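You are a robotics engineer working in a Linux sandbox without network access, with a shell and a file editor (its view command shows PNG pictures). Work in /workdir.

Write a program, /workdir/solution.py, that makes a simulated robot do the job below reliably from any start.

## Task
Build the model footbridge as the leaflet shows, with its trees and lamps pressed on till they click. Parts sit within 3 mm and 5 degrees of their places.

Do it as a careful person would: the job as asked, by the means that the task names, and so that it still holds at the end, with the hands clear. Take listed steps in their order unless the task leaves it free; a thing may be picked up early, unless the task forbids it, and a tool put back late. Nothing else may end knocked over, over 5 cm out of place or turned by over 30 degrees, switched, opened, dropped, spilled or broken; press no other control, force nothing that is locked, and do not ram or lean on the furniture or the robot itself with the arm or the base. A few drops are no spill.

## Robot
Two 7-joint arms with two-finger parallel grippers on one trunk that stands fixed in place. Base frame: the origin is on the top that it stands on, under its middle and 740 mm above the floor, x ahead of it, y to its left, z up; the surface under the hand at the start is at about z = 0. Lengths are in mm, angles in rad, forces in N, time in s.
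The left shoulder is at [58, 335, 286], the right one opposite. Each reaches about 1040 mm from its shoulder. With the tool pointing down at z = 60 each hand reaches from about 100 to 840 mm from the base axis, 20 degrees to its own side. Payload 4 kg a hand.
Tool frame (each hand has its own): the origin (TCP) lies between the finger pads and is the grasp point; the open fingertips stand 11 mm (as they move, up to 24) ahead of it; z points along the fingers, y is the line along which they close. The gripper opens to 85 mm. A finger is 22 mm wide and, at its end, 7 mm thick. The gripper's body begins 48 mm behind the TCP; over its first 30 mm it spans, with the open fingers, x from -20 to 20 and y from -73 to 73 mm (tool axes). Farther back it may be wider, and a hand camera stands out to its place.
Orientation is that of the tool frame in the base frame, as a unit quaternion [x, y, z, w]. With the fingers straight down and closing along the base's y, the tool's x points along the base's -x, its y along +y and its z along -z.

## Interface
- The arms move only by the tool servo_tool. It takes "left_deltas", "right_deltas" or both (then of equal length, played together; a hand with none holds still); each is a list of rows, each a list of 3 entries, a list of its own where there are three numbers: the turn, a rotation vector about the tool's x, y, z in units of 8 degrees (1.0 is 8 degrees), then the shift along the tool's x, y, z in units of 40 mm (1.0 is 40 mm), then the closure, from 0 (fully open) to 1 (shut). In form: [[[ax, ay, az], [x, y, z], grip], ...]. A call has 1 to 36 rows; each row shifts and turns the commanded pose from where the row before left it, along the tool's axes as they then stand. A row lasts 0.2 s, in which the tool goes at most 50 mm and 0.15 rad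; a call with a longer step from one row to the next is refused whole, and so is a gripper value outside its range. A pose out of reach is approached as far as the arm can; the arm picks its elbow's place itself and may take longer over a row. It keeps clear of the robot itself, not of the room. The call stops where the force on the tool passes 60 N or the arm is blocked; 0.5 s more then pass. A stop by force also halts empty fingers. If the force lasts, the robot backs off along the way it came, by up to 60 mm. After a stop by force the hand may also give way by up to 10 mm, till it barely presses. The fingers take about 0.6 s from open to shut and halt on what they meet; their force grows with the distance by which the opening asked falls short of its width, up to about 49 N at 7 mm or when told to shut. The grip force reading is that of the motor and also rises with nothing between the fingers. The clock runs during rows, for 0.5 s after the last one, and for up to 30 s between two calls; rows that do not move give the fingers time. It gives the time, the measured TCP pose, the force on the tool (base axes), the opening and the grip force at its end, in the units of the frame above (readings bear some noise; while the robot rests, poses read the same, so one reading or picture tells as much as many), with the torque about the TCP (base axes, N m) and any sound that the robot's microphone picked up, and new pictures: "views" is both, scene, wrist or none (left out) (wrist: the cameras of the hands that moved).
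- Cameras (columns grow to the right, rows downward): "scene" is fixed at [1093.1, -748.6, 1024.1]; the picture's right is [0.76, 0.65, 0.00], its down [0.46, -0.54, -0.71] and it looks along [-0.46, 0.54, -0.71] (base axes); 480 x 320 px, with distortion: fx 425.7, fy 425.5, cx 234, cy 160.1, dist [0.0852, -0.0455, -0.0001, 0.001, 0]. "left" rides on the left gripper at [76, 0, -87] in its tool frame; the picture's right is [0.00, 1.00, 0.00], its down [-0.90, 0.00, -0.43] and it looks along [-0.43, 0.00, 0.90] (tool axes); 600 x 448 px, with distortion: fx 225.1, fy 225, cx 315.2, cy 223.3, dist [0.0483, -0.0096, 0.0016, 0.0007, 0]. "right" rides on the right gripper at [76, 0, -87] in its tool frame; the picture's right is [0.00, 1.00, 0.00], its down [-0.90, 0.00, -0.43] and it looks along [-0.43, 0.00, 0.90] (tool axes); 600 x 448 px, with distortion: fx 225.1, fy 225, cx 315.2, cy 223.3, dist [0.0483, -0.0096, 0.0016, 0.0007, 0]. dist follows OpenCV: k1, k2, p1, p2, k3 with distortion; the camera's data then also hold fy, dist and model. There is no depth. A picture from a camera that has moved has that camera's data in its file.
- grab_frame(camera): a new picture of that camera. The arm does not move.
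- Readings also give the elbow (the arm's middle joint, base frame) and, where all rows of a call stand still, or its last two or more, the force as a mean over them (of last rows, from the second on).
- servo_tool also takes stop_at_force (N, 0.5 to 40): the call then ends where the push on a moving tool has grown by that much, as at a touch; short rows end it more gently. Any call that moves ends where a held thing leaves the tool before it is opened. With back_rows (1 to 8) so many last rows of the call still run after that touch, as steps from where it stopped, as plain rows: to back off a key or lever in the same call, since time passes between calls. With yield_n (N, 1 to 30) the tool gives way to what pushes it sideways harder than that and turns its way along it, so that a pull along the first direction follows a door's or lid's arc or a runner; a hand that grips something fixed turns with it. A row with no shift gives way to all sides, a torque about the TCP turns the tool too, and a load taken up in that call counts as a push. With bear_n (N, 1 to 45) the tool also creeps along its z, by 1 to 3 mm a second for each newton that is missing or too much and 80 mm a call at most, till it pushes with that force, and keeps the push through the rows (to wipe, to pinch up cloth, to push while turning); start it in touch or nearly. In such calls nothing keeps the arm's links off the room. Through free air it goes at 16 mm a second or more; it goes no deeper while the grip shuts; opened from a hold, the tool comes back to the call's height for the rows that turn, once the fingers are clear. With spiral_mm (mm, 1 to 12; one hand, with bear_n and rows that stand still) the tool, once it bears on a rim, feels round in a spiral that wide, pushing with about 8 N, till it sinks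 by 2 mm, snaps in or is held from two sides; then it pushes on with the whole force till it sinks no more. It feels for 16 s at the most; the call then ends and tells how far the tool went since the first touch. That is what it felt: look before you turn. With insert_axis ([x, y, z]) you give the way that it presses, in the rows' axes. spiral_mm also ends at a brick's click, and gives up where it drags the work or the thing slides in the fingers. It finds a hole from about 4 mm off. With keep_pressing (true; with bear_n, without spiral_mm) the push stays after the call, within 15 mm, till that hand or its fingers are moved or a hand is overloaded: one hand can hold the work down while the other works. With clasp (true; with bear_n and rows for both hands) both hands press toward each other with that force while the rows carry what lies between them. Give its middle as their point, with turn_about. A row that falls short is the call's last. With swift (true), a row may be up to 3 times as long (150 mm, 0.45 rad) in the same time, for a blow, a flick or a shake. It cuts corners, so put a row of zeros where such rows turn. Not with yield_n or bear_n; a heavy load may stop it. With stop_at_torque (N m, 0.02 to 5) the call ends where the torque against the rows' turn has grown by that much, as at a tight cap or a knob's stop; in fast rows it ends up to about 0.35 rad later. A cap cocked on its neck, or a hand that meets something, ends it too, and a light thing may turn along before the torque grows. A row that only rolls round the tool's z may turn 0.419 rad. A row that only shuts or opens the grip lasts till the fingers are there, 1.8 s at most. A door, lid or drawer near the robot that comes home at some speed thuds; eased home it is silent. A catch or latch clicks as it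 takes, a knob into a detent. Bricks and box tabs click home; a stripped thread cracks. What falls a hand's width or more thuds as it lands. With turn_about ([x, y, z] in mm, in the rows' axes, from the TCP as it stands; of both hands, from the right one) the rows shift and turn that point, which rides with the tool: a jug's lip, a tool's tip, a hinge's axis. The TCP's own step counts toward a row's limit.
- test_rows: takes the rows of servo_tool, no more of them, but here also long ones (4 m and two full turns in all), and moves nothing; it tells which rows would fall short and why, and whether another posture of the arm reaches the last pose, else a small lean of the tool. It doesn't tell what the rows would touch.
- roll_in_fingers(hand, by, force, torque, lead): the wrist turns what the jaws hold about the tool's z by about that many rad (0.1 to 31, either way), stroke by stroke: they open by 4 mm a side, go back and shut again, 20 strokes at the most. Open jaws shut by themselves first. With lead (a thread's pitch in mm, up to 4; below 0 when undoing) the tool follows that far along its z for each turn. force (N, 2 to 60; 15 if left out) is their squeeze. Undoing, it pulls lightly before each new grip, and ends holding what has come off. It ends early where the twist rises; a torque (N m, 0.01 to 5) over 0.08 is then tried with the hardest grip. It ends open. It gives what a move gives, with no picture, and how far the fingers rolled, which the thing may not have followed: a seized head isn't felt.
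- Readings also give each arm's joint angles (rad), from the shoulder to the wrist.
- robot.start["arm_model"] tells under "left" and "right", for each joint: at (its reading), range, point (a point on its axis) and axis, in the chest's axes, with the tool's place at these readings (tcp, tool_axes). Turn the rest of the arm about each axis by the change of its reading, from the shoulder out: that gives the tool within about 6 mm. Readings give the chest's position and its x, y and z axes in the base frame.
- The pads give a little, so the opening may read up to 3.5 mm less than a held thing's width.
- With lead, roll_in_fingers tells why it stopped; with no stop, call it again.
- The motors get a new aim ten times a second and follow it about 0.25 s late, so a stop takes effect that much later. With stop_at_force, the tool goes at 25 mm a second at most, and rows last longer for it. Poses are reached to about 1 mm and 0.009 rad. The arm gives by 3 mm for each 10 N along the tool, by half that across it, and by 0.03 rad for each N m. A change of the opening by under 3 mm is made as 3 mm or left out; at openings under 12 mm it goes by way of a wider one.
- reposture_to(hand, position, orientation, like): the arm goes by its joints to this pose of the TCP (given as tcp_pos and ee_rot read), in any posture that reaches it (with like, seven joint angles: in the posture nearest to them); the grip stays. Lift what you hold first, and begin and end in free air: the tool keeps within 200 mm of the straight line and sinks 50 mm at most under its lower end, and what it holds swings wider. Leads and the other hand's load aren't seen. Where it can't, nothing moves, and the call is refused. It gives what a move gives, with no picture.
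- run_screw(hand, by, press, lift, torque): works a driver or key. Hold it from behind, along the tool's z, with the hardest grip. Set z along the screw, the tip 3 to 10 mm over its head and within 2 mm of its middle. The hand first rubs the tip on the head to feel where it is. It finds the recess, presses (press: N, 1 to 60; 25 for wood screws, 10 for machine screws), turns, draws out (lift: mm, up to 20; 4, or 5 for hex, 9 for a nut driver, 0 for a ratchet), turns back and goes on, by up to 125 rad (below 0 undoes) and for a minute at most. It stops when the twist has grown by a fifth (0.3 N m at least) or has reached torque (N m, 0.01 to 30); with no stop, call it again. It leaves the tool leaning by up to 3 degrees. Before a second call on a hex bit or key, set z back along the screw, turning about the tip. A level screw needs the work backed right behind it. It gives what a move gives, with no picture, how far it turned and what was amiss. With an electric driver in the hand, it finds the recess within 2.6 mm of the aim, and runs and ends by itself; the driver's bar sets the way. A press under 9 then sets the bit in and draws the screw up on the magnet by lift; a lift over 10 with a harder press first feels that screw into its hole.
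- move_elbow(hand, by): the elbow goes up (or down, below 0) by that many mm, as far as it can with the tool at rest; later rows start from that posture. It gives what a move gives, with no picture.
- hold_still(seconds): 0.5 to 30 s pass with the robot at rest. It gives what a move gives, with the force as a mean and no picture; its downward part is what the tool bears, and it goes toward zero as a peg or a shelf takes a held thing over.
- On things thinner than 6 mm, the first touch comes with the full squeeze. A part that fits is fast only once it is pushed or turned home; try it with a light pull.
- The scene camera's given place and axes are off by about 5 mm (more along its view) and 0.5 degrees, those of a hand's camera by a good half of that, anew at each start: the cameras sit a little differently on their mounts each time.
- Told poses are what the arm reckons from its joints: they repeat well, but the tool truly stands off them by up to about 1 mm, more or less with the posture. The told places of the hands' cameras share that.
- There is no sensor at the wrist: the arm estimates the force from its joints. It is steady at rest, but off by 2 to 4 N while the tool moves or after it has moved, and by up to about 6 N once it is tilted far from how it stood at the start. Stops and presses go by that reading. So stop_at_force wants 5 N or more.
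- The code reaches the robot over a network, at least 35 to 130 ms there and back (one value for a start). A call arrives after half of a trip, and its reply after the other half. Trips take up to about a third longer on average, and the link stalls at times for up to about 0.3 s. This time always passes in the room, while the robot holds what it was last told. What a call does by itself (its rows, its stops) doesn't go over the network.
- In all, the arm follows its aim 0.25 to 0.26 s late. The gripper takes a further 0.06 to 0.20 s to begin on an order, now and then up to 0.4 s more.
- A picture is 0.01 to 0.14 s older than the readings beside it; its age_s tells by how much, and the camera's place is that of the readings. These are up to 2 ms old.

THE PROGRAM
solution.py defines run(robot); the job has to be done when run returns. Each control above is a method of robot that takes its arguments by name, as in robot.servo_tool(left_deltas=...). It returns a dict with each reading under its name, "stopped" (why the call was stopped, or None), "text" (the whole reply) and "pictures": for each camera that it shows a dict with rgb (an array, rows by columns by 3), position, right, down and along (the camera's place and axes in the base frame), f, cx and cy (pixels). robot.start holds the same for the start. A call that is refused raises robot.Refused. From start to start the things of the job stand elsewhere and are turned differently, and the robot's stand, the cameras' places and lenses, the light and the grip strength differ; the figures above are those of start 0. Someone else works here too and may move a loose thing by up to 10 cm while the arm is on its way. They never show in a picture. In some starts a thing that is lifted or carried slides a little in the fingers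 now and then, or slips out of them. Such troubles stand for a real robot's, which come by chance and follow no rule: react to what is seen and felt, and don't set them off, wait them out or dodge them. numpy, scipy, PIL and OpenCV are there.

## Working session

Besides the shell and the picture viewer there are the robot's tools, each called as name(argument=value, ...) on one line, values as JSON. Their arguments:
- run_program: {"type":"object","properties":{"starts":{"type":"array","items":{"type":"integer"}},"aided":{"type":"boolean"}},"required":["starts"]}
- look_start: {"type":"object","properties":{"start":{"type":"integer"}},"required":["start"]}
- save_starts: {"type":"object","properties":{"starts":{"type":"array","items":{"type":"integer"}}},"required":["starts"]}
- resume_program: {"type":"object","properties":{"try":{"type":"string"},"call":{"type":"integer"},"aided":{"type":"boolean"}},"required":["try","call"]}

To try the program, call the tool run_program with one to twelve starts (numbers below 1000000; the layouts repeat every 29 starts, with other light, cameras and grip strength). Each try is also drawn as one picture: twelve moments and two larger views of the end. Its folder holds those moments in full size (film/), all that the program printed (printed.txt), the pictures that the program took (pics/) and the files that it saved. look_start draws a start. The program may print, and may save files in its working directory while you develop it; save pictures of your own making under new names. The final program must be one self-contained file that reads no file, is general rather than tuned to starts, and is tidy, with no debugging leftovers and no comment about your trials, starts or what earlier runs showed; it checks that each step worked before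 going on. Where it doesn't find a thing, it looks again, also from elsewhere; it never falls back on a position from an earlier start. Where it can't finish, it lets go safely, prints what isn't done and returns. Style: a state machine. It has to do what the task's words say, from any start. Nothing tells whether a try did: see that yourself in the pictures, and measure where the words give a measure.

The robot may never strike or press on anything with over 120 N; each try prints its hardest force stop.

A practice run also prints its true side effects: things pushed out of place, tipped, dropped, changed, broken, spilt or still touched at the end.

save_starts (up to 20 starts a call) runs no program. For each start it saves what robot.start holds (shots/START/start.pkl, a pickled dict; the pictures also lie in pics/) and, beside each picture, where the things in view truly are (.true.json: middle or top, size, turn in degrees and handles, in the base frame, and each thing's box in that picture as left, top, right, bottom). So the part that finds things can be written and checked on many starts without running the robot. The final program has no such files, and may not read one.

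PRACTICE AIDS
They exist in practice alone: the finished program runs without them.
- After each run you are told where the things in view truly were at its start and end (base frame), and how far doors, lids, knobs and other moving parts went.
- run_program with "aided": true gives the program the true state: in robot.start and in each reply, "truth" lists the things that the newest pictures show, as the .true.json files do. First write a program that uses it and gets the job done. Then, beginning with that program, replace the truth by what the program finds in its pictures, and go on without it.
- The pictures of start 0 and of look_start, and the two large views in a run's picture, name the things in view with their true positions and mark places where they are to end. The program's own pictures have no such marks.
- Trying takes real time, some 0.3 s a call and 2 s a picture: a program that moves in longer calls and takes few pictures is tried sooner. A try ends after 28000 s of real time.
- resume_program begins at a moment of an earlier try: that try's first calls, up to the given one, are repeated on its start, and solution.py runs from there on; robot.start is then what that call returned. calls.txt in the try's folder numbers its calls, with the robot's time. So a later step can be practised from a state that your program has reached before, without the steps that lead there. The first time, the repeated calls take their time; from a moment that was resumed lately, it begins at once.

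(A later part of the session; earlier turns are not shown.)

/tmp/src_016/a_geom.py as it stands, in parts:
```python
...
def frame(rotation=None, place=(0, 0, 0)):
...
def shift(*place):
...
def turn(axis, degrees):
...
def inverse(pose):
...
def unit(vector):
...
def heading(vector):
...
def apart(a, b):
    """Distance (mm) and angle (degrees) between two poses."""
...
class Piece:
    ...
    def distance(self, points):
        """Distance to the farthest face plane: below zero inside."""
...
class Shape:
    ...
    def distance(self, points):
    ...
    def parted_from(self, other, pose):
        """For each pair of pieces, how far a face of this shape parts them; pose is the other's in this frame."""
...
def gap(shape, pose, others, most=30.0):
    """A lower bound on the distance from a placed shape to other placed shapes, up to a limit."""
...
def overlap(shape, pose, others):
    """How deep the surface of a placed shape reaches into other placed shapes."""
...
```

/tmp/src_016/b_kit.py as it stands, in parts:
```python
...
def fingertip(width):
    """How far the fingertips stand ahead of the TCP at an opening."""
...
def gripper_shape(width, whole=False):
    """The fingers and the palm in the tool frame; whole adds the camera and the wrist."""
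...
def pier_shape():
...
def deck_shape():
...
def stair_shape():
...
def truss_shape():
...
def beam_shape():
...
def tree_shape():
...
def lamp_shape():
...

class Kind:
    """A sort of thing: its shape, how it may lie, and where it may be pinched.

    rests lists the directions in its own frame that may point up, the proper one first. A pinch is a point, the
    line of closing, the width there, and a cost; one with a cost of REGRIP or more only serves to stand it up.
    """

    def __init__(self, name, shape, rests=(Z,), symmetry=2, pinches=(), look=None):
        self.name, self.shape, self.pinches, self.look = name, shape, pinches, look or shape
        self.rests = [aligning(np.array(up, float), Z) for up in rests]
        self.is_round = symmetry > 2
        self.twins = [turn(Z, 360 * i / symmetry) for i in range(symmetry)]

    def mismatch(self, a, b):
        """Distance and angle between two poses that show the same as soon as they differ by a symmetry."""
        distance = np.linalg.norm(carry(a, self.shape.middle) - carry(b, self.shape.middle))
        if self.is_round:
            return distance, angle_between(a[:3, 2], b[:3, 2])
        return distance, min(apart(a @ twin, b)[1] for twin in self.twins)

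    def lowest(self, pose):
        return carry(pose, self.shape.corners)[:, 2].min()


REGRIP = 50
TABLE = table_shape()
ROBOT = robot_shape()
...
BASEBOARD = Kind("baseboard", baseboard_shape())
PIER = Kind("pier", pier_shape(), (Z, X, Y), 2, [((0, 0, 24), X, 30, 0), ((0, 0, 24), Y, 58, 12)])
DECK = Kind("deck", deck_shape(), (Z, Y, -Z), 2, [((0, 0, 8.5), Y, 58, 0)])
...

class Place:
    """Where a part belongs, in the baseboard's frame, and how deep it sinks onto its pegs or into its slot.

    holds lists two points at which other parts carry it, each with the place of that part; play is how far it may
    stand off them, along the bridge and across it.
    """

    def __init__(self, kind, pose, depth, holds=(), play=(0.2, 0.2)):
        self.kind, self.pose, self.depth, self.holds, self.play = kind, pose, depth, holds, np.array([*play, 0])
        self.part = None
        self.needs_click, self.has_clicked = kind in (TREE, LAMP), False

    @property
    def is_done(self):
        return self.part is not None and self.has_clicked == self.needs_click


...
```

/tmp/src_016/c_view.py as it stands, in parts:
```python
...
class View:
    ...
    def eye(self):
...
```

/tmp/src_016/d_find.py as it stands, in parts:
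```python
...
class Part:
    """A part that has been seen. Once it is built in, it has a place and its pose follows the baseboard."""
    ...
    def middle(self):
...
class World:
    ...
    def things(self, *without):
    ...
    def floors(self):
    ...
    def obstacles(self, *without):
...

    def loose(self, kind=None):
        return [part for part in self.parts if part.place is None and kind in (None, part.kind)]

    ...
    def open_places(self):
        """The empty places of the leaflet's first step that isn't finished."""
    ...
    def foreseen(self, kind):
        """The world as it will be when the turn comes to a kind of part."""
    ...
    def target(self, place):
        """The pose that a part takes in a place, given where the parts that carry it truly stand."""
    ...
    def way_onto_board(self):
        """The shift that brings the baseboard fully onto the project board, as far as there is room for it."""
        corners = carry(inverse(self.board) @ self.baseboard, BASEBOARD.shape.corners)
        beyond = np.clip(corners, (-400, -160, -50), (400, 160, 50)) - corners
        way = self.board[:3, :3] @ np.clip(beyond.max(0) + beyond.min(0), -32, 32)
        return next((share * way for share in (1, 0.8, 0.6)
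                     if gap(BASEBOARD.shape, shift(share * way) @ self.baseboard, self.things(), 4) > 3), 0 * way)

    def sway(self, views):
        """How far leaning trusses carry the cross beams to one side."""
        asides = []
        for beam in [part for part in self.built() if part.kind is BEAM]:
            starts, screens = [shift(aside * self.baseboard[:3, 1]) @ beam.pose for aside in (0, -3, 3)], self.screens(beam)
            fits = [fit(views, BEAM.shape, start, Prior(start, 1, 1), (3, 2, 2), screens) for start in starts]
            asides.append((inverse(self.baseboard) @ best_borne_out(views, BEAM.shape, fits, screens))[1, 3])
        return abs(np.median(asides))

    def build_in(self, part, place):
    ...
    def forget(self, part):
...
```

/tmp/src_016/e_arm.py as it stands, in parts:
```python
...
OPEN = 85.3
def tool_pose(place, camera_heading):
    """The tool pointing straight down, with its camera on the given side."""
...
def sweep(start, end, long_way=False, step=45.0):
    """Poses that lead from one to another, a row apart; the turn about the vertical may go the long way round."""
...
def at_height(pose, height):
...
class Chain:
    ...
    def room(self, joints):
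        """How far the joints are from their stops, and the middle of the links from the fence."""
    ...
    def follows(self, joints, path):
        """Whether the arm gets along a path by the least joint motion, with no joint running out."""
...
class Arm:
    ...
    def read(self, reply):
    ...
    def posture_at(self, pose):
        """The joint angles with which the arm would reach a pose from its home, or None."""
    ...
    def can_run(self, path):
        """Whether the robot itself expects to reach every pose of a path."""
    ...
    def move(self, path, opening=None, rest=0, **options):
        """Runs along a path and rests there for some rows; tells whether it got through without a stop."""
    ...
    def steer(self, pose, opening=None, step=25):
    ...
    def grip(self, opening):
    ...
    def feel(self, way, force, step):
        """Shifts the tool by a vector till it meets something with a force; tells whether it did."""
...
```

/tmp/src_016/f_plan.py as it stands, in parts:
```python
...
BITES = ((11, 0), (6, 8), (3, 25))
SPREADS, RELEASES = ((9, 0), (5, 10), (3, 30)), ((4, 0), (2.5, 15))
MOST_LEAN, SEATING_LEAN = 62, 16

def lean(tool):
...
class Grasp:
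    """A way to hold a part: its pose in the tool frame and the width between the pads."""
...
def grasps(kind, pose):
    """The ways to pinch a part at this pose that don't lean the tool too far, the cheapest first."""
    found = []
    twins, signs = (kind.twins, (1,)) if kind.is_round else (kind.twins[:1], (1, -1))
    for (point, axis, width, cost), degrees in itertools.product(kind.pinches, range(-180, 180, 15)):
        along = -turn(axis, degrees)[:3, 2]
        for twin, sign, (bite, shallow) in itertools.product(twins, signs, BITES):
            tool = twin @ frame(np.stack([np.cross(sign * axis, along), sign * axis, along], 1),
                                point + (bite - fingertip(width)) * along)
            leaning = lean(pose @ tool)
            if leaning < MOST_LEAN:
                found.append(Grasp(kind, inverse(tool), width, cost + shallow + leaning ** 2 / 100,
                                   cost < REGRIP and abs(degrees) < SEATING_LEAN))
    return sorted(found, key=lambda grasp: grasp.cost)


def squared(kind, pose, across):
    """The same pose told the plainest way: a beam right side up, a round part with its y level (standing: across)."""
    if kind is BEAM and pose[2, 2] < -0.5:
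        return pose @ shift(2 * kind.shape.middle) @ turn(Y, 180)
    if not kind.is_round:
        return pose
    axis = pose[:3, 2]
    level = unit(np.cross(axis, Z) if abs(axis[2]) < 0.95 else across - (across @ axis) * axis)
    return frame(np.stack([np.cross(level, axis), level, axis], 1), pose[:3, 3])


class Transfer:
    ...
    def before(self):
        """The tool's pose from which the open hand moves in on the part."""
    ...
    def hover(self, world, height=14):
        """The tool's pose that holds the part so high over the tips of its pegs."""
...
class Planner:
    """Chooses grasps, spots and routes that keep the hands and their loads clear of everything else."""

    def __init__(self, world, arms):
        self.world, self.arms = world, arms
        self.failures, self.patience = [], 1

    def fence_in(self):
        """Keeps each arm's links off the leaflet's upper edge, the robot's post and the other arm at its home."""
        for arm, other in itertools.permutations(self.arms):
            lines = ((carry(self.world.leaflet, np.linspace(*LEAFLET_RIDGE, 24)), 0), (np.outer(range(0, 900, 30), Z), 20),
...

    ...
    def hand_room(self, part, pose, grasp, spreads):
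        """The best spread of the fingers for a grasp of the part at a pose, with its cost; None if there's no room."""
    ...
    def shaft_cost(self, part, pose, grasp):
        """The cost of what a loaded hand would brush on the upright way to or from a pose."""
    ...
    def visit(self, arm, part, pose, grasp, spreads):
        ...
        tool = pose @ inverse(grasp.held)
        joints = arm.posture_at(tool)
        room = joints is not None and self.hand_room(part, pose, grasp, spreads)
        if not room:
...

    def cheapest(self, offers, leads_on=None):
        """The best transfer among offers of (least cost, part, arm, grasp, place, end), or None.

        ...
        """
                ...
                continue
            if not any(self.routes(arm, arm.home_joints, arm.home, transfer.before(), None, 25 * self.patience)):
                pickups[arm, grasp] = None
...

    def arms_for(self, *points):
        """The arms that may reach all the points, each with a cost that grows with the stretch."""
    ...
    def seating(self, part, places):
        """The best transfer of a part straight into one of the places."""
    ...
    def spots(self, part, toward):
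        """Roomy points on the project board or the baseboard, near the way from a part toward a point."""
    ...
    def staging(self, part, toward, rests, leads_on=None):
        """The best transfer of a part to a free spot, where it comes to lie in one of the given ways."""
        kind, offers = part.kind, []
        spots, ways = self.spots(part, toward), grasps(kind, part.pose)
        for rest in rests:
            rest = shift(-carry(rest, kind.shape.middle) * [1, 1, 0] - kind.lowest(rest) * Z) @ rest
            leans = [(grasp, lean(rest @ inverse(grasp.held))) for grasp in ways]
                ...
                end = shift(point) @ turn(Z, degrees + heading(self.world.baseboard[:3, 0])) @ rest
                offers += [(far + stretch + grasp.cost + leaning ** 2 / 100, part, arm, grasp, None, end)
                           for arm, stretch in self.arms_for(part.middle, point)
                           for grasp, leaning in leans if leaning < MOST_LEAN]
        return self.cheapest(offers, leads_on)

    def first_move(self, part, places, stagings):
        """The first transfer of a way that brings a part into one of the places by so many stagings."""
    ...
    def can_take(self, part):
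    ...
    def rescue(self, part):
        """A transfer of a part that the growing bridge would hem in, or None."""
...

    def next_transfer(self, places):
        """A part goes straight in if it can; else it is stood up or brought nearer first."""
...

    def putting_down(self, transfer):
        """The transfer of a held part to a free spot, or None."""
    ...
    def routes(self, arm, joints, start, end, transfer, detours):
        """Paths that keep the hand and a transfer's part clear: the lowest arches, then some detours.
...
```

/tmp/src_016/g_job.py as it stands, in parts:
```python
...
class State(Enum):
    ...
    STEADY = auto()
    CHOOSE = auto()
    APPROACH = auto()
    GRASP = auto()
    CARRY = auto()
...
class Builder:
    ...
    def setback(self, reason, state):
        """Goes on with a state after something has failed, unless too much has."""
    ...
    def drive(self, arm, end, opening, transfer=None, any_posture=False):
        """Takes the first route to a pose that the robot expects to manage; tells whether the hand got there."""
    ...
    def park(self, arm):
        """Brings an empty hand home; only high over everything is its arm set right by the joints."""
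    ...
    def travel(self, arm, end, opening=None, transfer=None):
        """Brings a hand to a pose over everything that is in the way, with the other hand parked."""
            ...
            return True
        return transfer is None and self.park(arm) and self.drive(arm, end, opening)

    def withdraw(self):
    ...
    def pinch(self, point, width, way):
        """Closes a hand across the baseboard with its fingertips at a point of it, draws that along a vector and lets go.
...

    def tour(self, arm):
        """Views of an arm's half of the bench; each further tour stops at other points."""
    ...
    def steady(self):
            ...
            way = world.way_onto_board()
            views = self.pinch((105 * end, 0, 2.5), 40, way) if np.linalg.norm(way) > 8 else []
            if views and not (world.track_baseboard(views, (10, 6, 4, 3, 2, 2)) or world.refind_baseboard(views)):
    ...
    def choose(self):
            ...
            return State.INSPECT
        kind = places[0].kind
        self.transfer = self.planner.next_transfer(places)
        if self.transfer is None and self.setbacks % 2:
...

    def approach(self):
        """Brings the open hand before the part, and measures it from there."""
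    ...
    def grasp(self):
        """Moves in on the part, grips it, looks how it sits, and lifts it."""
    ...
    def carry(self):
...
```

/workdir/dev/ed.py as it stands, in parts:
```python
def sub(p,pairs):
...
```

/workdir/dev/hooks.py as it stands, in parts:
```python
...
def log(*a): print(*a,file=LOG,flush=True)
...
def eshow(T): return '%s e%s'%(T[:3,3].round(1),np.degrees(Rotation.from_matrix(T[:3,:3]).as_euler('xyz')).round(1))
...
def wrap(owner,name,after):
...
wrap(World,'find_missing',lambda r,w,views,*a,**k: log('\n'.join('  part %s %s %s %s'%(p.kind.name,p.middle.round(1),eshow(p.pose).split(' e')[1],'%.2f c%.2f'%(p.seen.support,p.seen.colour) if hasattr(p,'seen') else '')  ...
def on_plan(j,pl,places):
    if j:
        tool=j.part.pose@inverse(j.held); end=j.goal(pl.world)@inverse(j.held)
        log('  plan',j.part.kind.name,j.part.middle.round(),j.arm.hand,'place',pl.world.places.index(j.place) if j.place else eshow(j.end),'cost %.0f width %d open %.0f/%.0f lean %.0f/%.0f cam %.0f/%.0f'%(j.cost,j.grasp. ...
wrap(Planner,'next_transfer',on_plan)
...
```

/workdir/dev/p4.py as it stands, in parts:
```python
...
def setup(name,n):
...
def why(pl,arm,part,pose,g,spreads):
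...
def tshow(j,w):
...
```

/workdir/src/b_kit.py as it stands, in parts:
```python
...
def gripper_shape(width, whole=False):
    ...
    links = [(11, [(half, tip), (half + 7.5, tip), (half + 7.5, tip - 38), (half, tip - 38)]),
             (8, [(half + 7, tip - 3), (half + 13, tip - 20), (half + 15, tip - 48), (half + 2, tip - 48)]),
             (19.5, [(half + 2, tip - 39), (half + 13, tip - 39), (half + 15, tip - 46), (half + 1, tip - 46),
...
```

```bash
cd /workdir && cat dev/ed.py && cat > /tmp/e.py <<'E'
exec(open('/workdir/dev/ed.py').read())
sub('src/b_kit.py',[
(('class Kind:','    def __init__(self, name'),'''class Pinch:
    """Where a part may be pinched: a point, the line of closing, the width there, and a cost.

    From pointing down the part's z, the tool may be turned about that line by any of the angles; only at the
    seating ones can the part go into its place.
    """

    def __init__(self, point, axis, width, cost, seating=(-15, 0, 15), angles=range(-180, 180, 15)):
        self.point, self.axis, self.width, self.cost = np.array(point, float), axis, width, cost
        self.seating, self.angles = seating, angles


def strut_pinch(degrees):
    """A truss that lies flat is taken by its middle strut, with the corners of the leaning fingers."""
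    cos, sin = np.cos(np.radians(degrees)), np.sin(np.radians(degrees))
    return Pinch((0, np.sign(degrees) * (1.7 - 11 * cos) - 3 * sin, 48), X, 4, 40, (degrees,), (degrees,))


class Kind:
    """A sort of thing; rests lists the directions in its own frame that may point up, the proper one first."""

'''),
('REGRIP = 50\n',''),
(('PIER = Kind(','\n\nclass Place'),'''PIER = Kind("pier", pier_shape(), (Z, X, Y), 2, [Pinch((0, 0, 24), X, 30, 0), Pinch((0, 0, 24), Y, 58, 12)])
DECK = Kind("deck", deck_shape(), (Z, Y, -Z), 2, [Pinch((0, 0, 8.5), Y, 58, 0)])
STAIR = Kind("stair", stair_shape(), (Z, Y, -Y, -X, (0.65, 0, -0.76)), 1,
             [Pinch((x, 0, z), Y, 34, cost) for x, z, cost in ((14, 24, 0), (19, 28, 6), (6, 18, 10))]
             + [Pinch((5 * i, 0, 8.5 * i + 14.3), X, 60 - 10 * i, 50 + abs(i - 2), ()) for i in range(5)])
TRUSS = Kind("truss", truss_shape(), (Z, Y), 2, [Pinch((0, 0, 66), Y, 6, 0), *map(strut_pinch, (-45, 45, -57, 57))])
BEAM = Kind("cross beam", beam_shape(), (Z, X), 2, [Pinch((0, 0, 5), Y, 58, 0), Pinch((0, 0, 5), X, 14, 6)]
            + [Pinch((x, 0, z), Y, 58, cost) for x, z, cost in ((6, 5, 15), (-6, 5, 15), (0, 8, 25))])
TREE = Kind("tree", tree_shape(), (Z, X, (1, 0, 0.09)), 24,
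            [Pinch((0, 0, 55), Y, 30, 0), Pinch((0, 0, 7), Y, 22, 70, ())])
LAMP = Kind("lamp", lamp_shape(), (Z, X), 24, [Pinch((0, 0, 76), Y, 16, 0), Pinch((0, 0, 14), Y, 18, 50, ())])
'''),
])
sub('src/d_find.py',[
(('        return next((share * way for share','\n    def sway'),'''        ways = [share * way + aside * self.board[:3, 0] for share in (1, 0.8, 0.6) for aside in (0, -10, 10, -20, 20)]
        rooms = [gap(BASEBOARD.shape, shift(way) @ self.baseboard, self.things(), 3) for way in ways]
        return ways[np.argmax(rooms)] if np.linalg.norm(way) > 8 and max(rooms) > 0 else None
'''),
('"""The shift that brings the baseboard fully onto the project board, as far as there is room for it."""','"""The shift that brings an overhanging baseboard onto the project board, as far as there is room; or None."""'),
])
sub('src/f_plan.py',[
('MOST_LEAN, SEATING_LEAN = 62, 16','MOST_LEAN = 62\nQUICK, PATIENT, BOLD = 1, 4, 10'),
(('    for (point, axis, width, cost), degrees in','    return sorted(found'),'''    for pinch in kind.pinches:
        for degrees, twin, sign, (bite, shallow) in itertools.product(pinch.angles, twins, signs, BITES):
            along, across = -turn(pinch.axis, degrees)[:3, 2], sign * pinch.axis
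            tool = twin @ frame(np.stack([np.cross(across, along), across, along], 1),
                                pinch.point + (bite - fingertip(pinch.width)) * along)
            leaning = lean(pose @ tool)
            if leaning < MOST_LEAN:
                cost = pinch.cost + shallow + leaning ** 2 / 100
                found.append(Grasp(kind, inverse(tool), pinch.width, cost, degrees in pinch.seating))
'''),
('''    """Chooses grasps, spots and routes that keep the hands and their loads clear of everything else."""
''','''    """Chooses grasps, spots and routes that keep the hands and their loads clear of everything else.

    Its patience tells how many routes it tries. When it is BOLD, the robot judges what the arms can reach.
    """
'''),
('self.failures, self.patience = [], 1','self.failures, self.patience = [], QUICK'),
(('        room = joints is not None and self.hand_room','    def cheapest'),'''        room = (joints is not None or self.patience == BOLD) and self.hand_room(part, pose, grasp, spreads)
        if not room:
            return None
        ways_out = at_height(shift(0, 0, 30) @ tool, 150), tool @ shift(0, 0, -grasp.standoff)
        if joints is not None and all(arm.chain.follows(joints, sweep(tool, far)) for far in ways_out):
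            strain, wrist = 20 * max(0.8 - joints[3], 0), joints[6]
        elif self.patience == BOLD:
            strain, wrist = 30, 0
        else:
            return None
        shunned = sum(other is arm and np.less(apart(tool, failed), (10, 12)).all() for other, failed in self.failures)
        return room[0] + self.shaft_cost(part, pose, grasp) + strain + 25 * shunned, room[1], wrist

'''),
(('            if not any(self.routes(arm, arm.home_joints','    def arms_for'),'''            fetch = self.way_to_part(transfer)
            if not fetch:
                pickups[arm, grasp] = None
            elif self.way_to_goal(transfer, fetch):
                return transfer
            blocked.append(arm)
        return None

    def way_to_part(self, transfer):
        """A route from the arm's home to its grasp, or None."""
        arm, tool = transfer.arm, transfer.part.pose @ inverse(transfer.held)
        if self.patience < BOLD:
            return next(self.routes(arm, arm.home_joints, arm.home, transfer.before(), None, 25 * self.patience), None)
        paths = itertools.islice(self.routes(arm, None, arm.home, transfer.before(), None, 100), 4)
        return next(filter(arm.can_run, (path + [tool] for path in paths)), None)

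    def way_to_goal(self, transfer, fetch):
        """A route for the held part from where it lies to its goal, or None."""
        arm, tool, end = transfer.arm, transfer.part.pose @ inverse(transfer.held), transfer.hover(self.world)
        if self.patience < BOLD:
            return next(self.routes(arm, arm.posture_at(tool), tool, end, transfer, 25 * self.patience), None)
        paths = itertools.islice(self.routes(arm, None, tool, end, transfer, 100), 4)
        return next((path for path in paths if arm.can_run(fetch + path)), None)

'''),
(('    def next_transfer(self, places):','    def putting_down'),'''    def next_transfer(self, places, patience):
        """A part goes straight in if it can; else it is stood up or brought nearer first."""
        world, self.patience = self.world, patience
        for part in world.loose():
            part.pose = squared(part.kind, part.pose, world.baseboard[:3, 1])
        parts = world.loose(places[0].kind)
        urgent = next(filter(None, (self.rescue(part) for part in world.loose() if part not in parts)), None)
        for stagings in range(3):
            transfers = [urgent] if urgent else list(filter(None, (self.first_move(part, places, stagings) for part in parts)))
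            if transfers:
                return min(transfers, key=lambda transfer: transfer.cost)
        return None

    def making_way(self, part):
        """A transfer that takes the nearest neighbour away from a part that its neighbours hem in, or None."""
        rooms = {other: gap(other.kind.shape, other.pose, [(part.kind.shape, part.pose)], 80)
                 for other in self.world.loose() if other is not part}
        near, cleared = [other for other in sorted(rooms, key=rooms.get) if rooms[other] < 80], copy.copy(self.world)
        cleared.parts = [other for other in cleared.parts if other not in near]
        if not Planner(cleared, self.arms).can_take(part):
            return None
        asides = (self.staging(other, other.middle + 130 * unit((other.middle - part.middle) * [1, 1, 0]), other.kind.rests)
                  for other in near)
        return next(filter(None, asides), None)

    def dragging(self, part):
        """An arm, the pose of its shut hand on top of a low part, and a shift that frees the part; or None."""
        world, shape, pose, hand = self.world, part.kind.shape, part.pose, gripper_shape(0, True)
        column = part.middle + np.outer(np.arange(20, -20, -0.5), Z)
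        top = column[np.argmax(shape.distance(carry(inverse(pose), column)) < 0)]
        for length, degrees in itertools.product((25, 50, 90), range(0, 360, 30)):
            way = length * turn(Z, degrees)[:3, 0]
            moved, steps = Part(part.kind, shift(way) @ pose), [shift(share * way) for share in (0.3, 0.65, 1)]
            after = copy.copy(world)
            after.parts = [moved if other is part else other for other in world.parts]
            if (world.is_on_table(moved.middle) and all(overlap(shape, step @ pose, world.obstacles(part)) < 1 for step in steps)
                    and Planner(after, self.arms).can_take(moved)):
                for (arm, _), side in itertools.product(self.arms_for(top, top + way), range(0, 360, 90)):
                    tool = tool_pose(top + fingertip(0) * Z, side)
                    if all(gap(hand, step @ tool, world.things(part), 4) > 3 and arm.posture_at(step @ tool) is not None
                           for step in [np.eye(4), *steps]):
                        return arm, tool, way
        return None

'''),
])
sub('src/d_find.py',[
('    def loose(self, kind=None):','''    def is_on_table(self, point):
        x, y, _ = carry(inverse(self.board), point)
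        return self.extent[0] + 40 < x < self.extent[1] - 40 and self.extent[2] + 40 < y < self.extent[3] - 40

    def loose(self, kind=None):'''),
])
sub('src/g_job.py',[
('    CHOOSE = auto()\n','    CHOOSE = auto()\n    FREE = auto()\n'),
('''        return transfer is None and self.park(arm) and self.drive(arm, end, opening)
''','''        if transfer is None and self.park(arm) and self.drive(arm, end, opening):
            return True
        return self.planner.patience == BOLD and self.drive(arm, end, opening, transfer, any_posture=True)
'''),
('if np.linalg.norm(way) > 8 else []','if way is not None else []'),
(('        kind = places[0].kind\n','    def approach'),'''        self.transfer = self.planner.next_transfer(places, QUICK) or self.planner.next_transfer(places, PATIENT)
        if self.transfer is None and all(self.park(arm) for arm in self.arms):
            self.transfer = self.planner.next_transfer(places, BOLD)
        return State.APPROACH if self.transfer else State.FREE

    def free(self):
        """Frees a part that can't be taken: its neighbours go aside, or a fingertip drags it. Then it is looked for anew."""
        world, planner, kind = self.world, self.planner, self.world.open_places()[0].kind
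        planner.patience = PATIENT
        parts = world.loose(kind)
        self.transfer = next(filter(None, map(planner.making_way, parts)), None)
        if self.transfer:
            return self.setback(f"the {kind.name} is hemmed in", State.APPROACH)
        for arm, tool, way in itertools.islice(filter(None, map(planner.dragging, parts)), 1):
            if self.travel(arm, shift(0, 0, 20) @ tool, 0) and arm.feel(-30 * Z, 6, 2):
                arm.move(sweep(arm.aim, shift(way) @ arm.aim, step=3), bear_n=8)
            arm.steer(shift(0, 0, 40) @ arm.aim)
            arm.grip(OPEN)
        for part in parts:
            world.forget(part)
        return self.setback(f"no {kind.name} is to be had", State.SEARCH if parts else State.RESURVEY)

'''),
])
E
python3 /tmp/e.py; grep -n "next_transfer" dev/*.py | cut -c1-150
```

```text
def sub(p,pairs):
    p='/workdir/'+p; s=open(p).read()
    for a,b in pairs:
        if isinstance(a,tuple):
            i=s.index(a[0]); j=s.index(a[1],i) if a[1] else len(s); s=s[:i]+b+s[j:]
        else:
            assert s.count(a)==1,(p,a,s.count(a)); s=s.replace(a,b)
    open(p,'w').write(s)
dev/hooks.py:54:wrap(Planner,'next_transfer',on_plan)
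dev/p1.py:22:        t0=time.process_time(); j=pl.next_transfer(places); dt=time.process_time()-t0
dev/p4.py:35:    t0=time.time(); print(tshow(pl.next_transfer(places),w),'%.0fs'%(time.time()-t0))
```

```bash
cd /workdir && cat > /tmp/e.py <<'E'
exec(open('/workdir/dev/ed.py').read())
sub('src/g_job.py',[
(('        """Frees a part that can\'t be taken','        for part in parts:\n            world.forget'),'''        """Parts that can't be taken are looked for anew; every other time, a neighbour goes aside or one is dragged."""
        world, planner, kind = self.world, self.planner, self.world.open_places()[0].kind
        parts, planner.patience = world.loose(kind), PATIENT
        if self.setbacks % 2:
            self.transfer = next(filter(None, map(planner.making_way, parts)), None)
            if self.transfer:
                return self.setback(f"the {kind.name} is hemmed in", State.APPROACH)
            any(self.drag(*plan) for plan in map(planner.dragging, parts) if plan)
'''),
('    def tour(self, arm):','''    def drag(self, arm, tool, way):
        """Presses the shut fingers on a low part and draws it along a vector; tells whether they met it."""
        if not self.travel(arm, shift(0, 0, 20) @ tool, 0):
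            arm.grip(OPEN)
            return False
        has_met = arm.feel(-24 * Z, 6, 2)
        if has_met:
            arm.move(sweep(arm.aim, shift(way) @ arm.aim, step=3), bear_n=8)
        arm.steer(shift(0, 0, 40) @ arm.aim)
        arm.grip(OPEN)
        return has_met

    def tour(self, arm):'''),
])
sub('dev/hooks.py',[('def on_plan(j,pl,places):','def on_plan(j,pl,places,patience):'),("log('  plan',j.part","log('  plan'+'!'*(patience>1)+'BOLD'*(patience>4),j.part"),
("wrap(Planner,'next_transfer',on_plan)","wrap(Planner,'next_transfer',on_plan)\nwrap(Planner,'making_way',lambda j,pl,part: on_plan(j,pl,None,2))\nwrap(Planner,'dragging',lambda r,pl,part: log('  DRAG',r and (r[0].hand,eshow(r[1]),r[2])))\nwrap(World,'way_onto_board',lambda r,w: log('  way onto board',r))")])
sub('dev/p1.py',[('pl.next_transfer(places)','pl.next_transfer(places,1) or pl.next_transfer(places,4)')])
sub('dev/p4.py',[('pl.next_transfer(places)','pl.next_transfer(places,1) or pl.next_transfer(places,4)')])
E
python3 /tmp/e.py; dev/build.sh dev/hooks.py; head -5 dev/meas.py; cat dev/only_trees.py | head -30
cat > /tmp/t.py <<'E'
exec(open('/workdir/dev/p4.py').read())
r,w,arms,pl=setup('016_start62',20); print(w.way_onto_board())
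r,w,arms,pl=setup('016_start35',36); p=w.loose(DECK)[0]; t=time.time(); print(pl.making_way(p)); d=pl.dragging(p); print(d and (d[0].hand,eshow(d[1]),d[2]),time.time()-t)
# lying trusses
r,w,arms,pl=setup('016_start57',20)
w2=w.foreseen(TRUSS); w.parts=w2.parts
for q,plc in zip(w.parts,w.places[:5]): q.place=plc; plc.part=q
tr=w.loose(TRUSS)[0]
for x,y,z in ((610,-70,12),(610,-250,12),(600,-60,12)):
  for deg in (90,-90,0,180):
    if deg in(0,180) and y>-200: continue
    rest=TRUSS.rests[1]; rest=shift(-carry(rest,TRUSS.shape.middle)*[1,1,0]-TRUSS.lowest(rest)*Z)@rest
    tr.pose=shift(x,y,z)@turn(Z,deg)@rest; t=time.time()
    print(x,y,deg,tshow(pl.next_transfer(w.open_places(),1) if 0 else pl.seating(tr,w.open_places()),w),'%.0fs'%(time.time()-t))
E
python3 /tmp/t.py
```

```text
2350 solution.py
import sys,pickle,glob,time
for f in sorted(glob.glob('/workdir/src/*.py')): exec(compile(open(f).read(),f,'exec'))
np.set_printoptions(precision=2, suppress=True, linewidth=160)
def V(f,hand):
    d=pickle.load(open(f,'rb')); L=d['last']
World.open_places=lambda self: next(filter(None, ([place for place in step if place.part is None] for step in self.steps[5:])), [])
[ 23.12 -10.01   0.  ]
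None
('right', '[565.27 -15.27  51.47] e[180.   0.   0.]', array([25.,  0.,  0.])) 0.662745475769043
610 -70 90 None 0s
610 -70 -90 None 0s
610 -250 90 None 0s
610 -250 -90 None 0s
610 -250 0 None 0s
610 -250 180 None 0s
600 -60 90 None 0s
600 -60 -90 None 0s
```

```bash
cd /workdir && cat > /tmp/t.py <<'E'
exec(open('/workdir/dev/p4.py').read())
r,w,arms,pl=setup('016_start57',20)
w2=w.foreseen(TRUSS); w.parts=w2.parts
for q,plc in zip(w.parts,w.places[:5]): q.place=plc; plc.part=q
tr=w.loose(TRUSS)[0]
rest=TRUSS.rests[1]; rest=shift(-carry(rest,TRUSS.shape.middle)*[1,1,0]-TRUSS.lowest(rest)*Z)@rest
for deg in (90,-90):
  tr.pose=shift(610,-70,12)@turn(Z,deg)@rest
  for g in grasps(TRUSS,tr.pose):
    tool=tr.pose@inverse(g.held); sh=gripper_shape(4,True)
    print(round(g.cost),g.width,g.seats,tool[:3,2].round(2),'floor %.2f'%gap(sh,tool,w.floors(),5),'self',[round(gap(gripper_shape(4+2*s,True),tool,[(TRUSS.shape,tr.pose)],5),1) for s in (9,5,3)],why(pl,arms[0],tr,tr.pose,g,SPREADS),[why(pl,arms[0],tr,w.target(p)@t,g,RELEASES) for p in w.open_places() for t in TRUSS.twins])
E
python3 /tmp/t.py
```

```text
51 4 True [-0.54  0.   -0.84] floor -5.42 self [np.float64(-6.1), np.float64(-2.9), np.float64(-1.3)] ik ['ik', 'ik', 'spread', 'ik']
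51 4 True [-0.54  0.   -0.84] floor -5.42 self [np.float64(-6.1), np.float64(-2.9), np.float64(-1.3)] ik ['ik', 'ik', 'ik', 'ik']
59 4 True [-0.54  0.   -0.84] floor -1.23 self [np.float64(-4.5), np.float64(-1.3), np.float64(0.3)] ik ['ik', 'ik', 'spread', 'ik']
59 4 True [-0.54  0.   -0.84] floor -1.23 self [np.float64(-4.5), np.float64(-1.3), np.float64(0.3)] ik ['ik', 'ik', 'ik', 'ik']
60 4 True [-0.71  0.   -0.71] floor -4.37 self [np.float64(-6.3), np.float64(-3.2), np.float64(-1.5)] ik ['spread', 'spread', 'spread', 'ik']
60 4 True [-0.71  0.   -0.71] floor -4.37 self [np.float64(-6.3), np.float64(-3.2), np.float64(-1.5)] ik ['spread', 'spread', 'ik', 'ik']
68 4 True [-0.71  0.   -0.71] floor -0.83 self [np.float64(-4.2), np.float64(-1.1), np.float64(0.5)] ik ['spread', 'spread', 'spread', 'ik']
68 4 True [-0.71  0.   -0.71] floor -0.83 self [np.float64(-4.2), np.float64(-1.1), np.float64(0.5)] ik ['spread', 'spread', 'ik', 'ik']
76 4 True [-0.54  0.   -0.84] floor 1.29 self [np.float64(-3.1), np.float64(-0.4), np.float64(1.2)] ik ['ik', 'ik', 'leaflet/robot', 'ik']
76 4 True [-0.54  0.   -0.84] floor 1.29 self [np.float64(-3.1), np.float64(-0.4), np.float64(1.2)] ik ['ik', 'ik', 'ik', 'ik']
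85 4 True [-0.71  0.   -0.71] floor 1.29 self [np.float64(-2.9), np.float64(0.2), np.float64(1.8)] ik ['ok', 'follow', 'ok', 'ik']
85 4 True [-0.71  0.   -0.71] floor 1.29 self [np.float64(-2.9), np.float64(0.2), np.float64(1.8)] ik ['ok', 'follow', 'ik', 'ik']
51 4 True [ 0.54  0.   -0.84] floor -5.42 self [np.float64(-6.1), np.float64(-2.9), np.float64(-1.3)] floor ['ik', 'ik', 'spread', 'ik']
51 4 True [ 0.54  0.   -0.84] floor -5.42 self [np.float64(-6.1), np.float64(-2.9), np.float64(-1.3)] ik ['ik', 'ik', 'ik', 'ik']
59 4 True [ 0.54  0.   -0.84] floor -1.23 self [np.float64(-4.5), np.float64(-1.3), np.float64(0.3)] floor ['ik', 'ik', 'spread', 'ik']
59 4 True [ 0.54  0.   -0.84] floor -1.23 self [np.float64(-4.5), np.float64(-1.3), np.float64(0.3)] ik ['ik', 'ik', 'ik', 'ik']
60 4 True [ 0.71  0.   -0.71] floor -4.37 self [np.float64(-6.3), np.float64(-3.2), np.float64(-1.5)] floor ['spread', 'spread', 'spread', 'ik']
60 4 True [ 0.71  0.   -0.71] floor -16.55 self [np.float64(-6.3), np.float64(-3.2), np.float64(-1.5)] ik ['spread', 'spread', 'ik', 'ik']
68 4 True [ 0.71  0.   -0.71] floor -0.83 self [np.float64(-4.2), np.float64(-1.1), np.float64(0.5)] floor ['spread', 'spread', 'spread', 'ik']
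68 4 True [ 0.71  0.   -0.71] floor -13.02 self [np.float64(-4.2), np.float64(-1.1), np.float64(0.5)] ik ['spread', 'spread', 'ik', 'ik']
76 4 True [ 0.54  0.   -0.84] floor 1.29 self [np.float64(-3.1), np.float64(-0.4), np.float64(1.2)] spread ['ik', 'ik', 'leaflet/robot', 'ik']
76 4 True [ 0.54  0.   -0.84] floor 1.29 self [np.float64(-3.1), np.float64(-0.4), np.float64(1.2)] ik ['ik', 'ik', 'ik', 'ik']
85 4 True [ 0.71  0.   -0.71] floor 1.29 self [np.float64(-2.9), np.float64(0.2), np.float64(1.8)] deck ['ok', 'follow', 'ok', 'ik']
85 4 True [ 0.71  0.   -0.71] floor -10.90 self [np.float64(-2.9), np.float64(0.2), np.float64(1.8)] ik ['ok', 'follow', 'ik', 'ik']
```

```bash
cd /workdir && cat > /tmp/e.py <<'E'
exec(open('/workdir/dev/ed.py').read())
sub('src/b_kit.py',[
(('def strut_pinch','class Kind'),'''def strut_pinch(degrees):
    """A truss that lies flat is taken by its middle strut: to stand it up, with the corners of the leaning fingers."""
    cos, sin = np.cos(np.radians(degrees)), np.sin(np.radians(degrees))
    point = 0, np.sign(degrees) * (1.7 - 11 * cos) - 3 * sin, 52
    return Pinch(point, X, 4, 40, (-45, -30, 30, 45), (degrees,))


'''),
('[Pinch((0, 0, 66), Y, 6, 0), *map(strut_pinch, (-45, 45, -57, 57))])','\n             [Pinch((0, 0, 66), Y, 6, 0), *map(strut_pinch, (-90, -45, -30, 30, 45, 90))])'),
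('(Z, Y), 2, \n','(Z, Y), 2,\n'),
])
sub('src/f_plan.py',[
('''    if not kind.is_round:
        return pose
''','''    if not kind.is_round:
        return pose @ turn(Z, 180) if kind is TRUSS and pose[2, 1] < -0.5 else pose
'''),
('a beam right side up, a round part with its y level (standing: across)."""','a beam or truss right side up, a round part with its y level."""'),
('''        spots, ways = self.spots(part, toward), grasps(kind, part.pose)
        for rest in rests:
''','''        spots, ways, obstacles = self.spots(part, toward), grasps(kind, part.pose), self.world.obstacles(part)
        for rest in kind.rests[1:] if kind is TRUSS else rests:
'''),
('''                offers += [(far + stretch + grasp.cost + leaning ** 2 / 100, part, arm, grasp, None, end)
                           for arm, stretch in self.arms_for(part.middle, point)
                           for grasp, leaning in leans if leaning < MOST_LEAN]
''','''                if kind.shape.radius < 60 or gap(kind.shape, shift(0, 0, 5) @ end, obstacles, 5) > 4:
                    offers += [(far + stretch + grasp.cost + leaning ** 2 / 100, part, arm, grasp, None, end)
                               for arm, stretch in self.arms_for(part.middle, point)
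                               for grasp, leaning in leans if leaning < MOST_LEAN]
'''),
('where it comes to lie in one of the given ways."""','where it comes to lie in one of the given ways; a truss, flat."""'),
])
E
python3 /tmp/e.py; cat > dev/p6.py <<'E'
exec(open('/workdir/dev/p4.py').read())
rest=TRUSS.rests[1]; rest=shift(-carry(rest,TRUSS.shape.middle)*[1,1,0]-TRUSS.lowest(rest)*Z)@rest
rng=np.random.default_rng(int(A2[1]))
for filled in (5,6):
  r,w,arms,pl=setup(A2[0],20)
  w.parts=w.foreseen(TRUSS).parts
  for q,plc in zip(w.parts,w.places[:5]): q.place=plc; plc.part=q
  tr,other=w.loose(TRUSS); other.pose=w.baseboard@w.places[filled].pose; w.build_in(other,w.places[filled]); print('other truss at',other.middle.round())
  n=0
  while n<int(A2[2]):
    x,y,deg=rng.uniform(300,680),rng.uniform(-450,50),rng.uniform(0,360)
    tr.pose=shift(x,y,12)@turn(Z,deg)@rest; t=time.time()
    if gap(TRUSS.shape,shift(0,0,2)@tr.pose,w.obstacles(tr),3)<1: continue
    n+=1; j=pl.next_transfer(w.open_places(),1) or pl.next_transfer(w.open_places(),4)
    print('%.0f %.0f top toward %.0f:'%(x,y,heading(tr.pose[:3,2])),tshow(j,w),'' if j else pl.dragging(tr) is not None,'%.0fs'%(time.time()-t),flush=True)
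E
python3 dev/p6.py 016_start57 1 7 | cut -c1-200
```

```text
other truss at [428. -68. 111.]
665 -88 top toward 105: truss [665. -88.  15.] left [670.37 -99.42  15.01] e[  90.      0.   -120.66] cost 148 width 4 open 14/12 lean 45/45 tcp [ 0. 23. 67.]  9s
614 -7 top toward 148: truss [614.  -7.  15.] right [656.    19.02  15.01] e[ 90.     0.   -30.66] cost 149 width 4 open 14/12 lean 45/45 tcp [ 0. 23. 67.]  4s
630 -134 top toward -158: truss [ 630. -134.   15.] right [655.01 -85.98  15.02] e[ 90.     0.   -30.66] cost 145 width 4 open 14/12 lean 45/45 tcp [ 0. 23. 67.]  4s
669 -63 top toward -165: truss [669. -63.  15.] right [655.58 -25.98  15.01] e[ 90.     0.   -30.66] cost 148 width 4 open 14/12 lean 45/45 tcp [ 0. 23. 67.]  4s
644 -442 top toward 19: None False 7s
627 -84 top toward 127: truss [627. -84.  15.] right [655.44 -40.98  15.01] e[ 90.     0.   -30.66] cost 147 width 4 open 14/12 lean 45/45 tcp [ 0. 23. 67.]  4s
663 -52 top toward 152: truss [663. -52.  15.] right [655.58 -25.98  15.01] e[ 90.     0.   -30.66] cost 149 width 4 open 14/12 lean 45/45 tcp [ 0. 23. 67.]  5s
other truss at [472. -69. 111.]
666 -73 top toward 32: None False 11s
652 -139 top toward -48: None False 9s
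309 -417 top toward -103: truss [ 309. -417.   15.] right seat cost 163 width 4 open 14/12 lean 60/30 tcp [ 0. 19. 68.]  3s
667 -221 top toward -149: truss [ 667. -221.   15.] right seat cost 182 width 4 open 14/12 lean 60/30 tcp [ 0. 20. 71.]  3s
660 -126 top toward 121: truss [ 660. -126.   15.] left seat cost 185 width 4 open 14/12 lean 60/30 tcp [ 0. 20. 71.]  3s
325 -424 top toward -14: truss [ 325. -424.   15.] right seat cost 180 width 4 open 14/12 lean 60/30 tcp [ 0. 20. 71.]  3s
647 -192 top toward 19: None False 10s
```

```bash
cd /workdir && cat > /tmp/t.py <<'E'
exec(open('/workdir/dev/p4.py').read())
r,w,arms,pl=setup('016_start57',20)
w2=w.foreseen(TRUSS); w.parts=w2.parts
for q,plc in zip(w.parts,w.places[:5]): q.place=plc; plc.part=q
tr=w.loose(TRUSS)[0]
rest=TRUSS.rests[1]; rest=shift(-carry(rest,TRUSS.shape.middle)*[1,1,0]-TRUSS.lowest(rest)*Z)@rest
for deg in (100,):
  tr.pose=shift(650,-100,12)@turn(Z,deg)@rest
  for g in grasps(TRUSS,tr.pose):
    tool=tr.pose@inverse(g.held); sh=gripper_shape(4,True)
    if gap(sh,tool,w.floors(),5)>0: print(round(g.cost),g.width,g.seats,tool[:3,2].round(2),'floor %.2f'%gap(sh,tool,w.floors(),5),'self',[float(round(gap(gripper_shape(4+2*s,True),tool,[(TRUSS.shape,tr.pose)],5),1)) for s in (9,5,4,3)],why(pl,arms[0],tr,tr.pose,g,SPREADS),[why(pl,arms[0],tr,w.target(p)@t,g,RELEASES) for p in w.open_places() for t in TRUSS.twins])
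print(fingertip(4),fingertip(14))
E
python3 /tmp/t.py
```

```text
65 4 False [ 0.  0. -1.] floor 1.28 self [-1.3, -0.3, -0.3, -0.3] ik ['ik', 'ik', 'ik', 'ik']
65 4 False [ 0.  0. -1.] floor 1.28 self [-1.3, -0.3, -0.3, -0.3] spread ['ik', 'ik', 'ik', 'ik']
85 4 True [-0.7  -0.12 -0.71] floor 1.28 self [-0.6, 2.6, 3.3, 3.0] ik ['ok', 'follow', 'ok', 'ik']
85 4 True [-0.7  -0.12 -0.71] floor 1.28 self [-0.6, 2.6, 3.3, 3.0] ik ['ok', 'follow', 'ik', 'ik']
101 4 True [-0.85 -0.15 -0.5 ] floor 1.28 self [0.5, 2.0, 2.0, 2.0] ik ['ok', 'ok', 'ok', 'ok']
24.38083303682511 24.485302469413867
```

```bash
cd /workdir && cat >> /tmp/t.py <<'E'
g=[g for g in grasps(TRUSS,tr.pose) if round(g.cost)==65][0]
sh=gripper_shape(12,True); M=np.maximum(sh.parted_from(TRUSS.shape,g.held),TRUSS.shape.parted_from(sh,inverse(g.held)).T)
for i,j in np.argwhere(M<3): print(i,j,M[i,j].round(1),carry(inverse(g.held),sh.pieces[i].corners).round(1).tolist(),TRUSS.shape.pieces[j].corners.min(0),TRUSS.shape.pieces[j].corners.max(0))
E
python3 /tmp/t.py | tail -n +7 | cut -c1-330
```

```text
0 9 2.8 [[-6.0, -1.8, 63.0], [-13.5, -1.8, 63.0], [-13.5, 36.2, 63.0], [-6.0, 36.2, 63.0], [-6.0, -1.8, 41.0], [-13.5, -1.8, 41.0], [-13.5, 36.2, 41.0], [-6.0, 36.2, 41.0]] [-41.21  -1.5   13.11] [ 2.21  1.5  70.89]
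1 12 2.8 [[6.0, -1.8, 63.0], [13.5, -1.8, 63.0], [13.5, 36.2, 63.0], [6.0, 36.2, 63.0], [6.0, -1.8, 41.0], [13.5, -1.8, 41.0], [13.5, 36.2, 41.0], [6.0, 36.2, 41.0]] [-2.21 -1.5  13.11] [41.21  1.5  70.89]
2 9 -0.3 [[-13.0, 1.2, 60.0], [-19.0, 18.2, 60.0], [-21.0, 46.2, 60.0], [-8.0, 46.2, 60.0], [-13.0, 1.2, 44.0], [-19.0, 18.2, 44.0], [-21.0, 46.2, 44.0], [-8.0, 46.2, 44.0]] [-41.21  -1.5   13.11] [ 2.21  1.5  70.89]
3 12 -0.3 [[13.0, 1.2, 60.0], [19.0, 18.2, 60.0], [21.0, 46.2, 60.0], [8.0, 46.2, 60.0], [13.0, 1.2, 44.0], [19.0, 18.2, 44.0], [21.0, 46.2, 44.0], [8.0, 46.2, 44.0]] [-2.21 -1.5  13.11] [41.21  1.5  70.89]
```

```bash
cd /workdir && cat > /tmp/e.py <<'E'
exec(open('/workdir/dev/ed.py').read())
sub('src/a_geom.py',[('(8, [(half + 7, tip - 3), (half + 13','(8, [(half + 7.7, tip - 5), (half + 13')])
E
python3 /tmp/e.py; python3 dev/p6.py 016_start57 1 8 | cut -c1-200
```

```text
other truss at [428. -68. 111.]
665 -88 top toward 105: truss [665. -88.  15.] left [670.37 -99.42  15.01] e[  90.      0.   -120.66] cost 148 width 4 open 14/12 lean 45/45 tcp [ 0. 23. 67.]  8s
614 -7 top toward 148: truss [614.  -7.  15.] right [656.    19.02  15.01] e[ 90.     0.   -30.66] cost 149 width 4 open 14/12 lean 45/45 tcp [ 0. 23. 67.]  4s
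630 -134 top toward -158: truss [ 630. -134.   15.] right [655.01 -85.98  15.02] e[ 90.     0.   -30.66] cost 145 width 4 open 14/12 lean 45/45 tcp [ 0. 23. 67.]  4s
669 -63 top toward -165: truss [669. -63.  15.] right [655.58 -25.98  15.01] e[ 90.     0.   -30.66] cost 148 width 4 open 14/12 lean 45/45 tcp [ 0. 23. 67.]  4s
644 -442 top toward 19: None False 6s
627 -84 top toward 127: truss [627. -84.  15.] right [655.44 -40.98  15.01] e[ 90.     0.   -30.66] cost 147 width 4 open 14/12 lean 45/45 tcp [ 0. 23. 67.]  4s
663 -52 top toward 152: truss [663. -52.  15.] right [655.58 -25.98  15.01] e[ 90.     0.   -30.66] cost 149 width 4 open 14/12 lean 45/45 tcp [ 0. 23. 67.]  4s
666 -73 top toward 32: None False 10s
other truss at [472. -69. 111.]
652 -139 top toward -48: None False 9s
309 -417 top toward -103: truss [ 309. -417.   15.] right seat cost 163 width 4 open 14/12 lean 60/30 tcp [ 0. 19. 68.]  3s
667 -221 top toward -149: truss [ 667. -221.   15.] right seat cost 182 width 4 open 14/12 lean 60/30 tcp [ 0. 20. 71.]  3s
660 -126 top toward 121: truss [ 660. -126.   15.] left seat cost 185 width 4 open 14/12 lean 60/30 tcp [ 0. 20. 71.]  3s
325 -424 top toward -14: truss [ 325. -424.   15.] right seat cost 180 width 4 open 14/12 lean 60/30 tcp [ 0. 20. 71.]  3s
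647 -192 top toward 19: None False 8s
659 -44 top toward -97: truss [659. -44.  15.] right seat cost 183 width 4 open 14/12 lean 60/30 tcp [ 0. 20. 71.]  3s
675 -247 top toward 18: None False 7sTraceback (most recent call last):
  File "/tmp/e.py", line 2, in <module>
    sub('src/a_geom.py',[('(8, [(half + 7, tip - 3), (half + 13','(8, [(half + 7.7, tip - 5), (half + 13')])
    ~~~^^^^^^^^^^^^^^^^^^^^^^^^^^^^^^^^^^^^^^^^^^^^^^^^^^^^^^^^^^^^^^^^^^^^^^^^^^^^^^^^^^^^^^^^^^^^^^^^^^^^^
  File "<string>", line 7, in sub
AssertionError: ('/workdir/src/a_geom.py', '(8, [(half + 7, tip - 3), (half + 13', 0)
```

```bash
cd /workdir && sed -i 's/(8, \[(half + 7, tip - 3), (half + 13/(8, [(half + 7.7, tip - 5), (half + 13/' src/b_kit.py && grep -c "half + 7.7" src/*.py; python3 dev/p6.py 016_start57 1 8 | cut -c1-200
```

```text
src/a_geom.py:0
src/b_kit.py:1
src/c_view.py:0
src/d_find.py:0
src/e_arm.py:0
src/f_plan.py:0
src/g_job.py:0
other truss at [428. -68. 111.]
665 -88 top toward 105: truss [665. -88.  15.] left [670.37 -99.42  15.01] e[  90.      0.   -120.66] cost 148 width 4 open 14/12 lean 45/45 tcp [ 0. 23. 67.]  8s
614 -7 top toward 148: truss [614.  -7.  15.] right [656.    19.02  15.01] e[ 90.     0.   -30.66] cost 149 width 4 open 14/12 lean 45/45 tcp [ 0. 23. 67.]  4s
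630 -134 top toward -158: truss [ 630. -134.   15.] right [655.01 -85.98  15.02] e[ 90.     0.   -30.66] cost 145 width 4 open 14/12 lean 45/45 tcp [ 0. 23. 67.]  3s
669 -63 top toward -165: truss [669. -63.  15.] right [655.58 -25.98  15.01] e[ 90.     0.   -30.66] cost 148 width 4 open 14/12 lean 45/45 tcp [ 0. 23. 67.]  3s
644 -442 top toward 19: None True 6s
627 -84 top toward 127: truss [627. -84.  15.] right [655.44 -40.98  15.01] e[ 90.     0.   -30.66] cost 147 width 4 open 14/12 lean 45/45 tcp [ 0. 23. 67.]  4s
663 -52 top toward 152: truss [663. -52.  15.] right [655.58 -25.98  15.01] e[ 90.     0.   -30.66] cost 149 width 4 open 14/12 lean 45/45 tcp [ 0. 23. 67.]  4s
666 -73 top toward 32: None False 9s
other truss at [472. -69. 111.]
652 -139 top toward -48: None False 8s
309 -417 top toward -103: truss [ 309. -417.   15.] right seat cost 163 width 4 open 14/12 lean 60/30 tcp [ 0. 19. 68.]  3s
667 -221 top toward -149: truss [ 667. -221.   15.] right seat cost 182 width 4 open 14/12 lean 60/30 tcp [ 0. 20. 71.]  3s
660 -126 top toward 121: truss [ 660. -126.   15.] left seat cost 185 width 4 open 14/12 lean 60/30 tcp [ 0. 20. 71.]  3s
325 -424 top toward -14: truss [ 325. -424.   15.] right seat cost 180 width 4 open 14/12 lean 60/30 tcp [ 0. 20. 71.]  3s
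647 -192 top toward 19: None False 8s
659 -44 top toward -97: truss [659. -44.  15.] right seat cost 183 width 4 open 14/12 lean 60/30 tcp [ 0. 20. 71.]  3s
675 -247 top toward 18: None True 6s
```

```bash
cd /workdir && python3 /tmp/t.py | cut -c1-200 | head -5;  cat > /tmp/t2.py <<'E'
exec(open('/workdir/dev/p4.py').read())
r,w,arms,pl=setup('016_start57',20)
for x in (560,600,640,680):
  for y in (-250,-100,0):
    print(x,y,[''.join('#' if a.posture_at(tool_pose((x,y,38),h)) is not None else '.' for h in range(-180,180,15)) for a in arms])
E
python3 /tmp/t2.py
```

```text
65 4 False [ 0.  0. -1.] floor 1.28 self [-1.3, 1.7, 1.7, 1.7] ik ['ik', 'ik', 'ik', 'ik']
65 4 False [ 0.  0. -1.] floor 1.28 self [-1.3, 1.7, 1.7, 1.7] spread ['ik', 'ik', 'ik', 'ik']
85 4 True [-0.7  -0.12 -0.71] floor 1.28 self [-0.6, 2.6, 3.3, 3.0] ik ['ok', 'follow', 'ok', 'ik']
85 4 True [-0.7  -0.12 -0.71] floor 1.28 self [-0.6, 2.6, 3.3, 3.0] ik ['ok', 'follow', 'ik', 'ik']
101 4 True [-0.85 -0.15 -0.5 ] floor 1.28 self [0.5, 2.0, 2.0, 2.0] ik ['ok', 'ok', 'ok', 'ok']
560 -250 ['########################', '........................']
560 -100 ['..######################', '#####################..#']
560 0 ['#..#####################', '######################..']
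600 -250 ['.#######################', '........................']
600 -100 ['..######################', '#####################..#']
600 0 ['#..#####################', '######################..']
640 -250 ['.#######################', '........................']
640 -100 ['..######################', '........................']
640 0 ['#..#####################', '######################..']
680 -250 ['.#######################', '........................']
680 -100 ['..######################', '........................']
680 0 ['#..#####################', '######################..']
```

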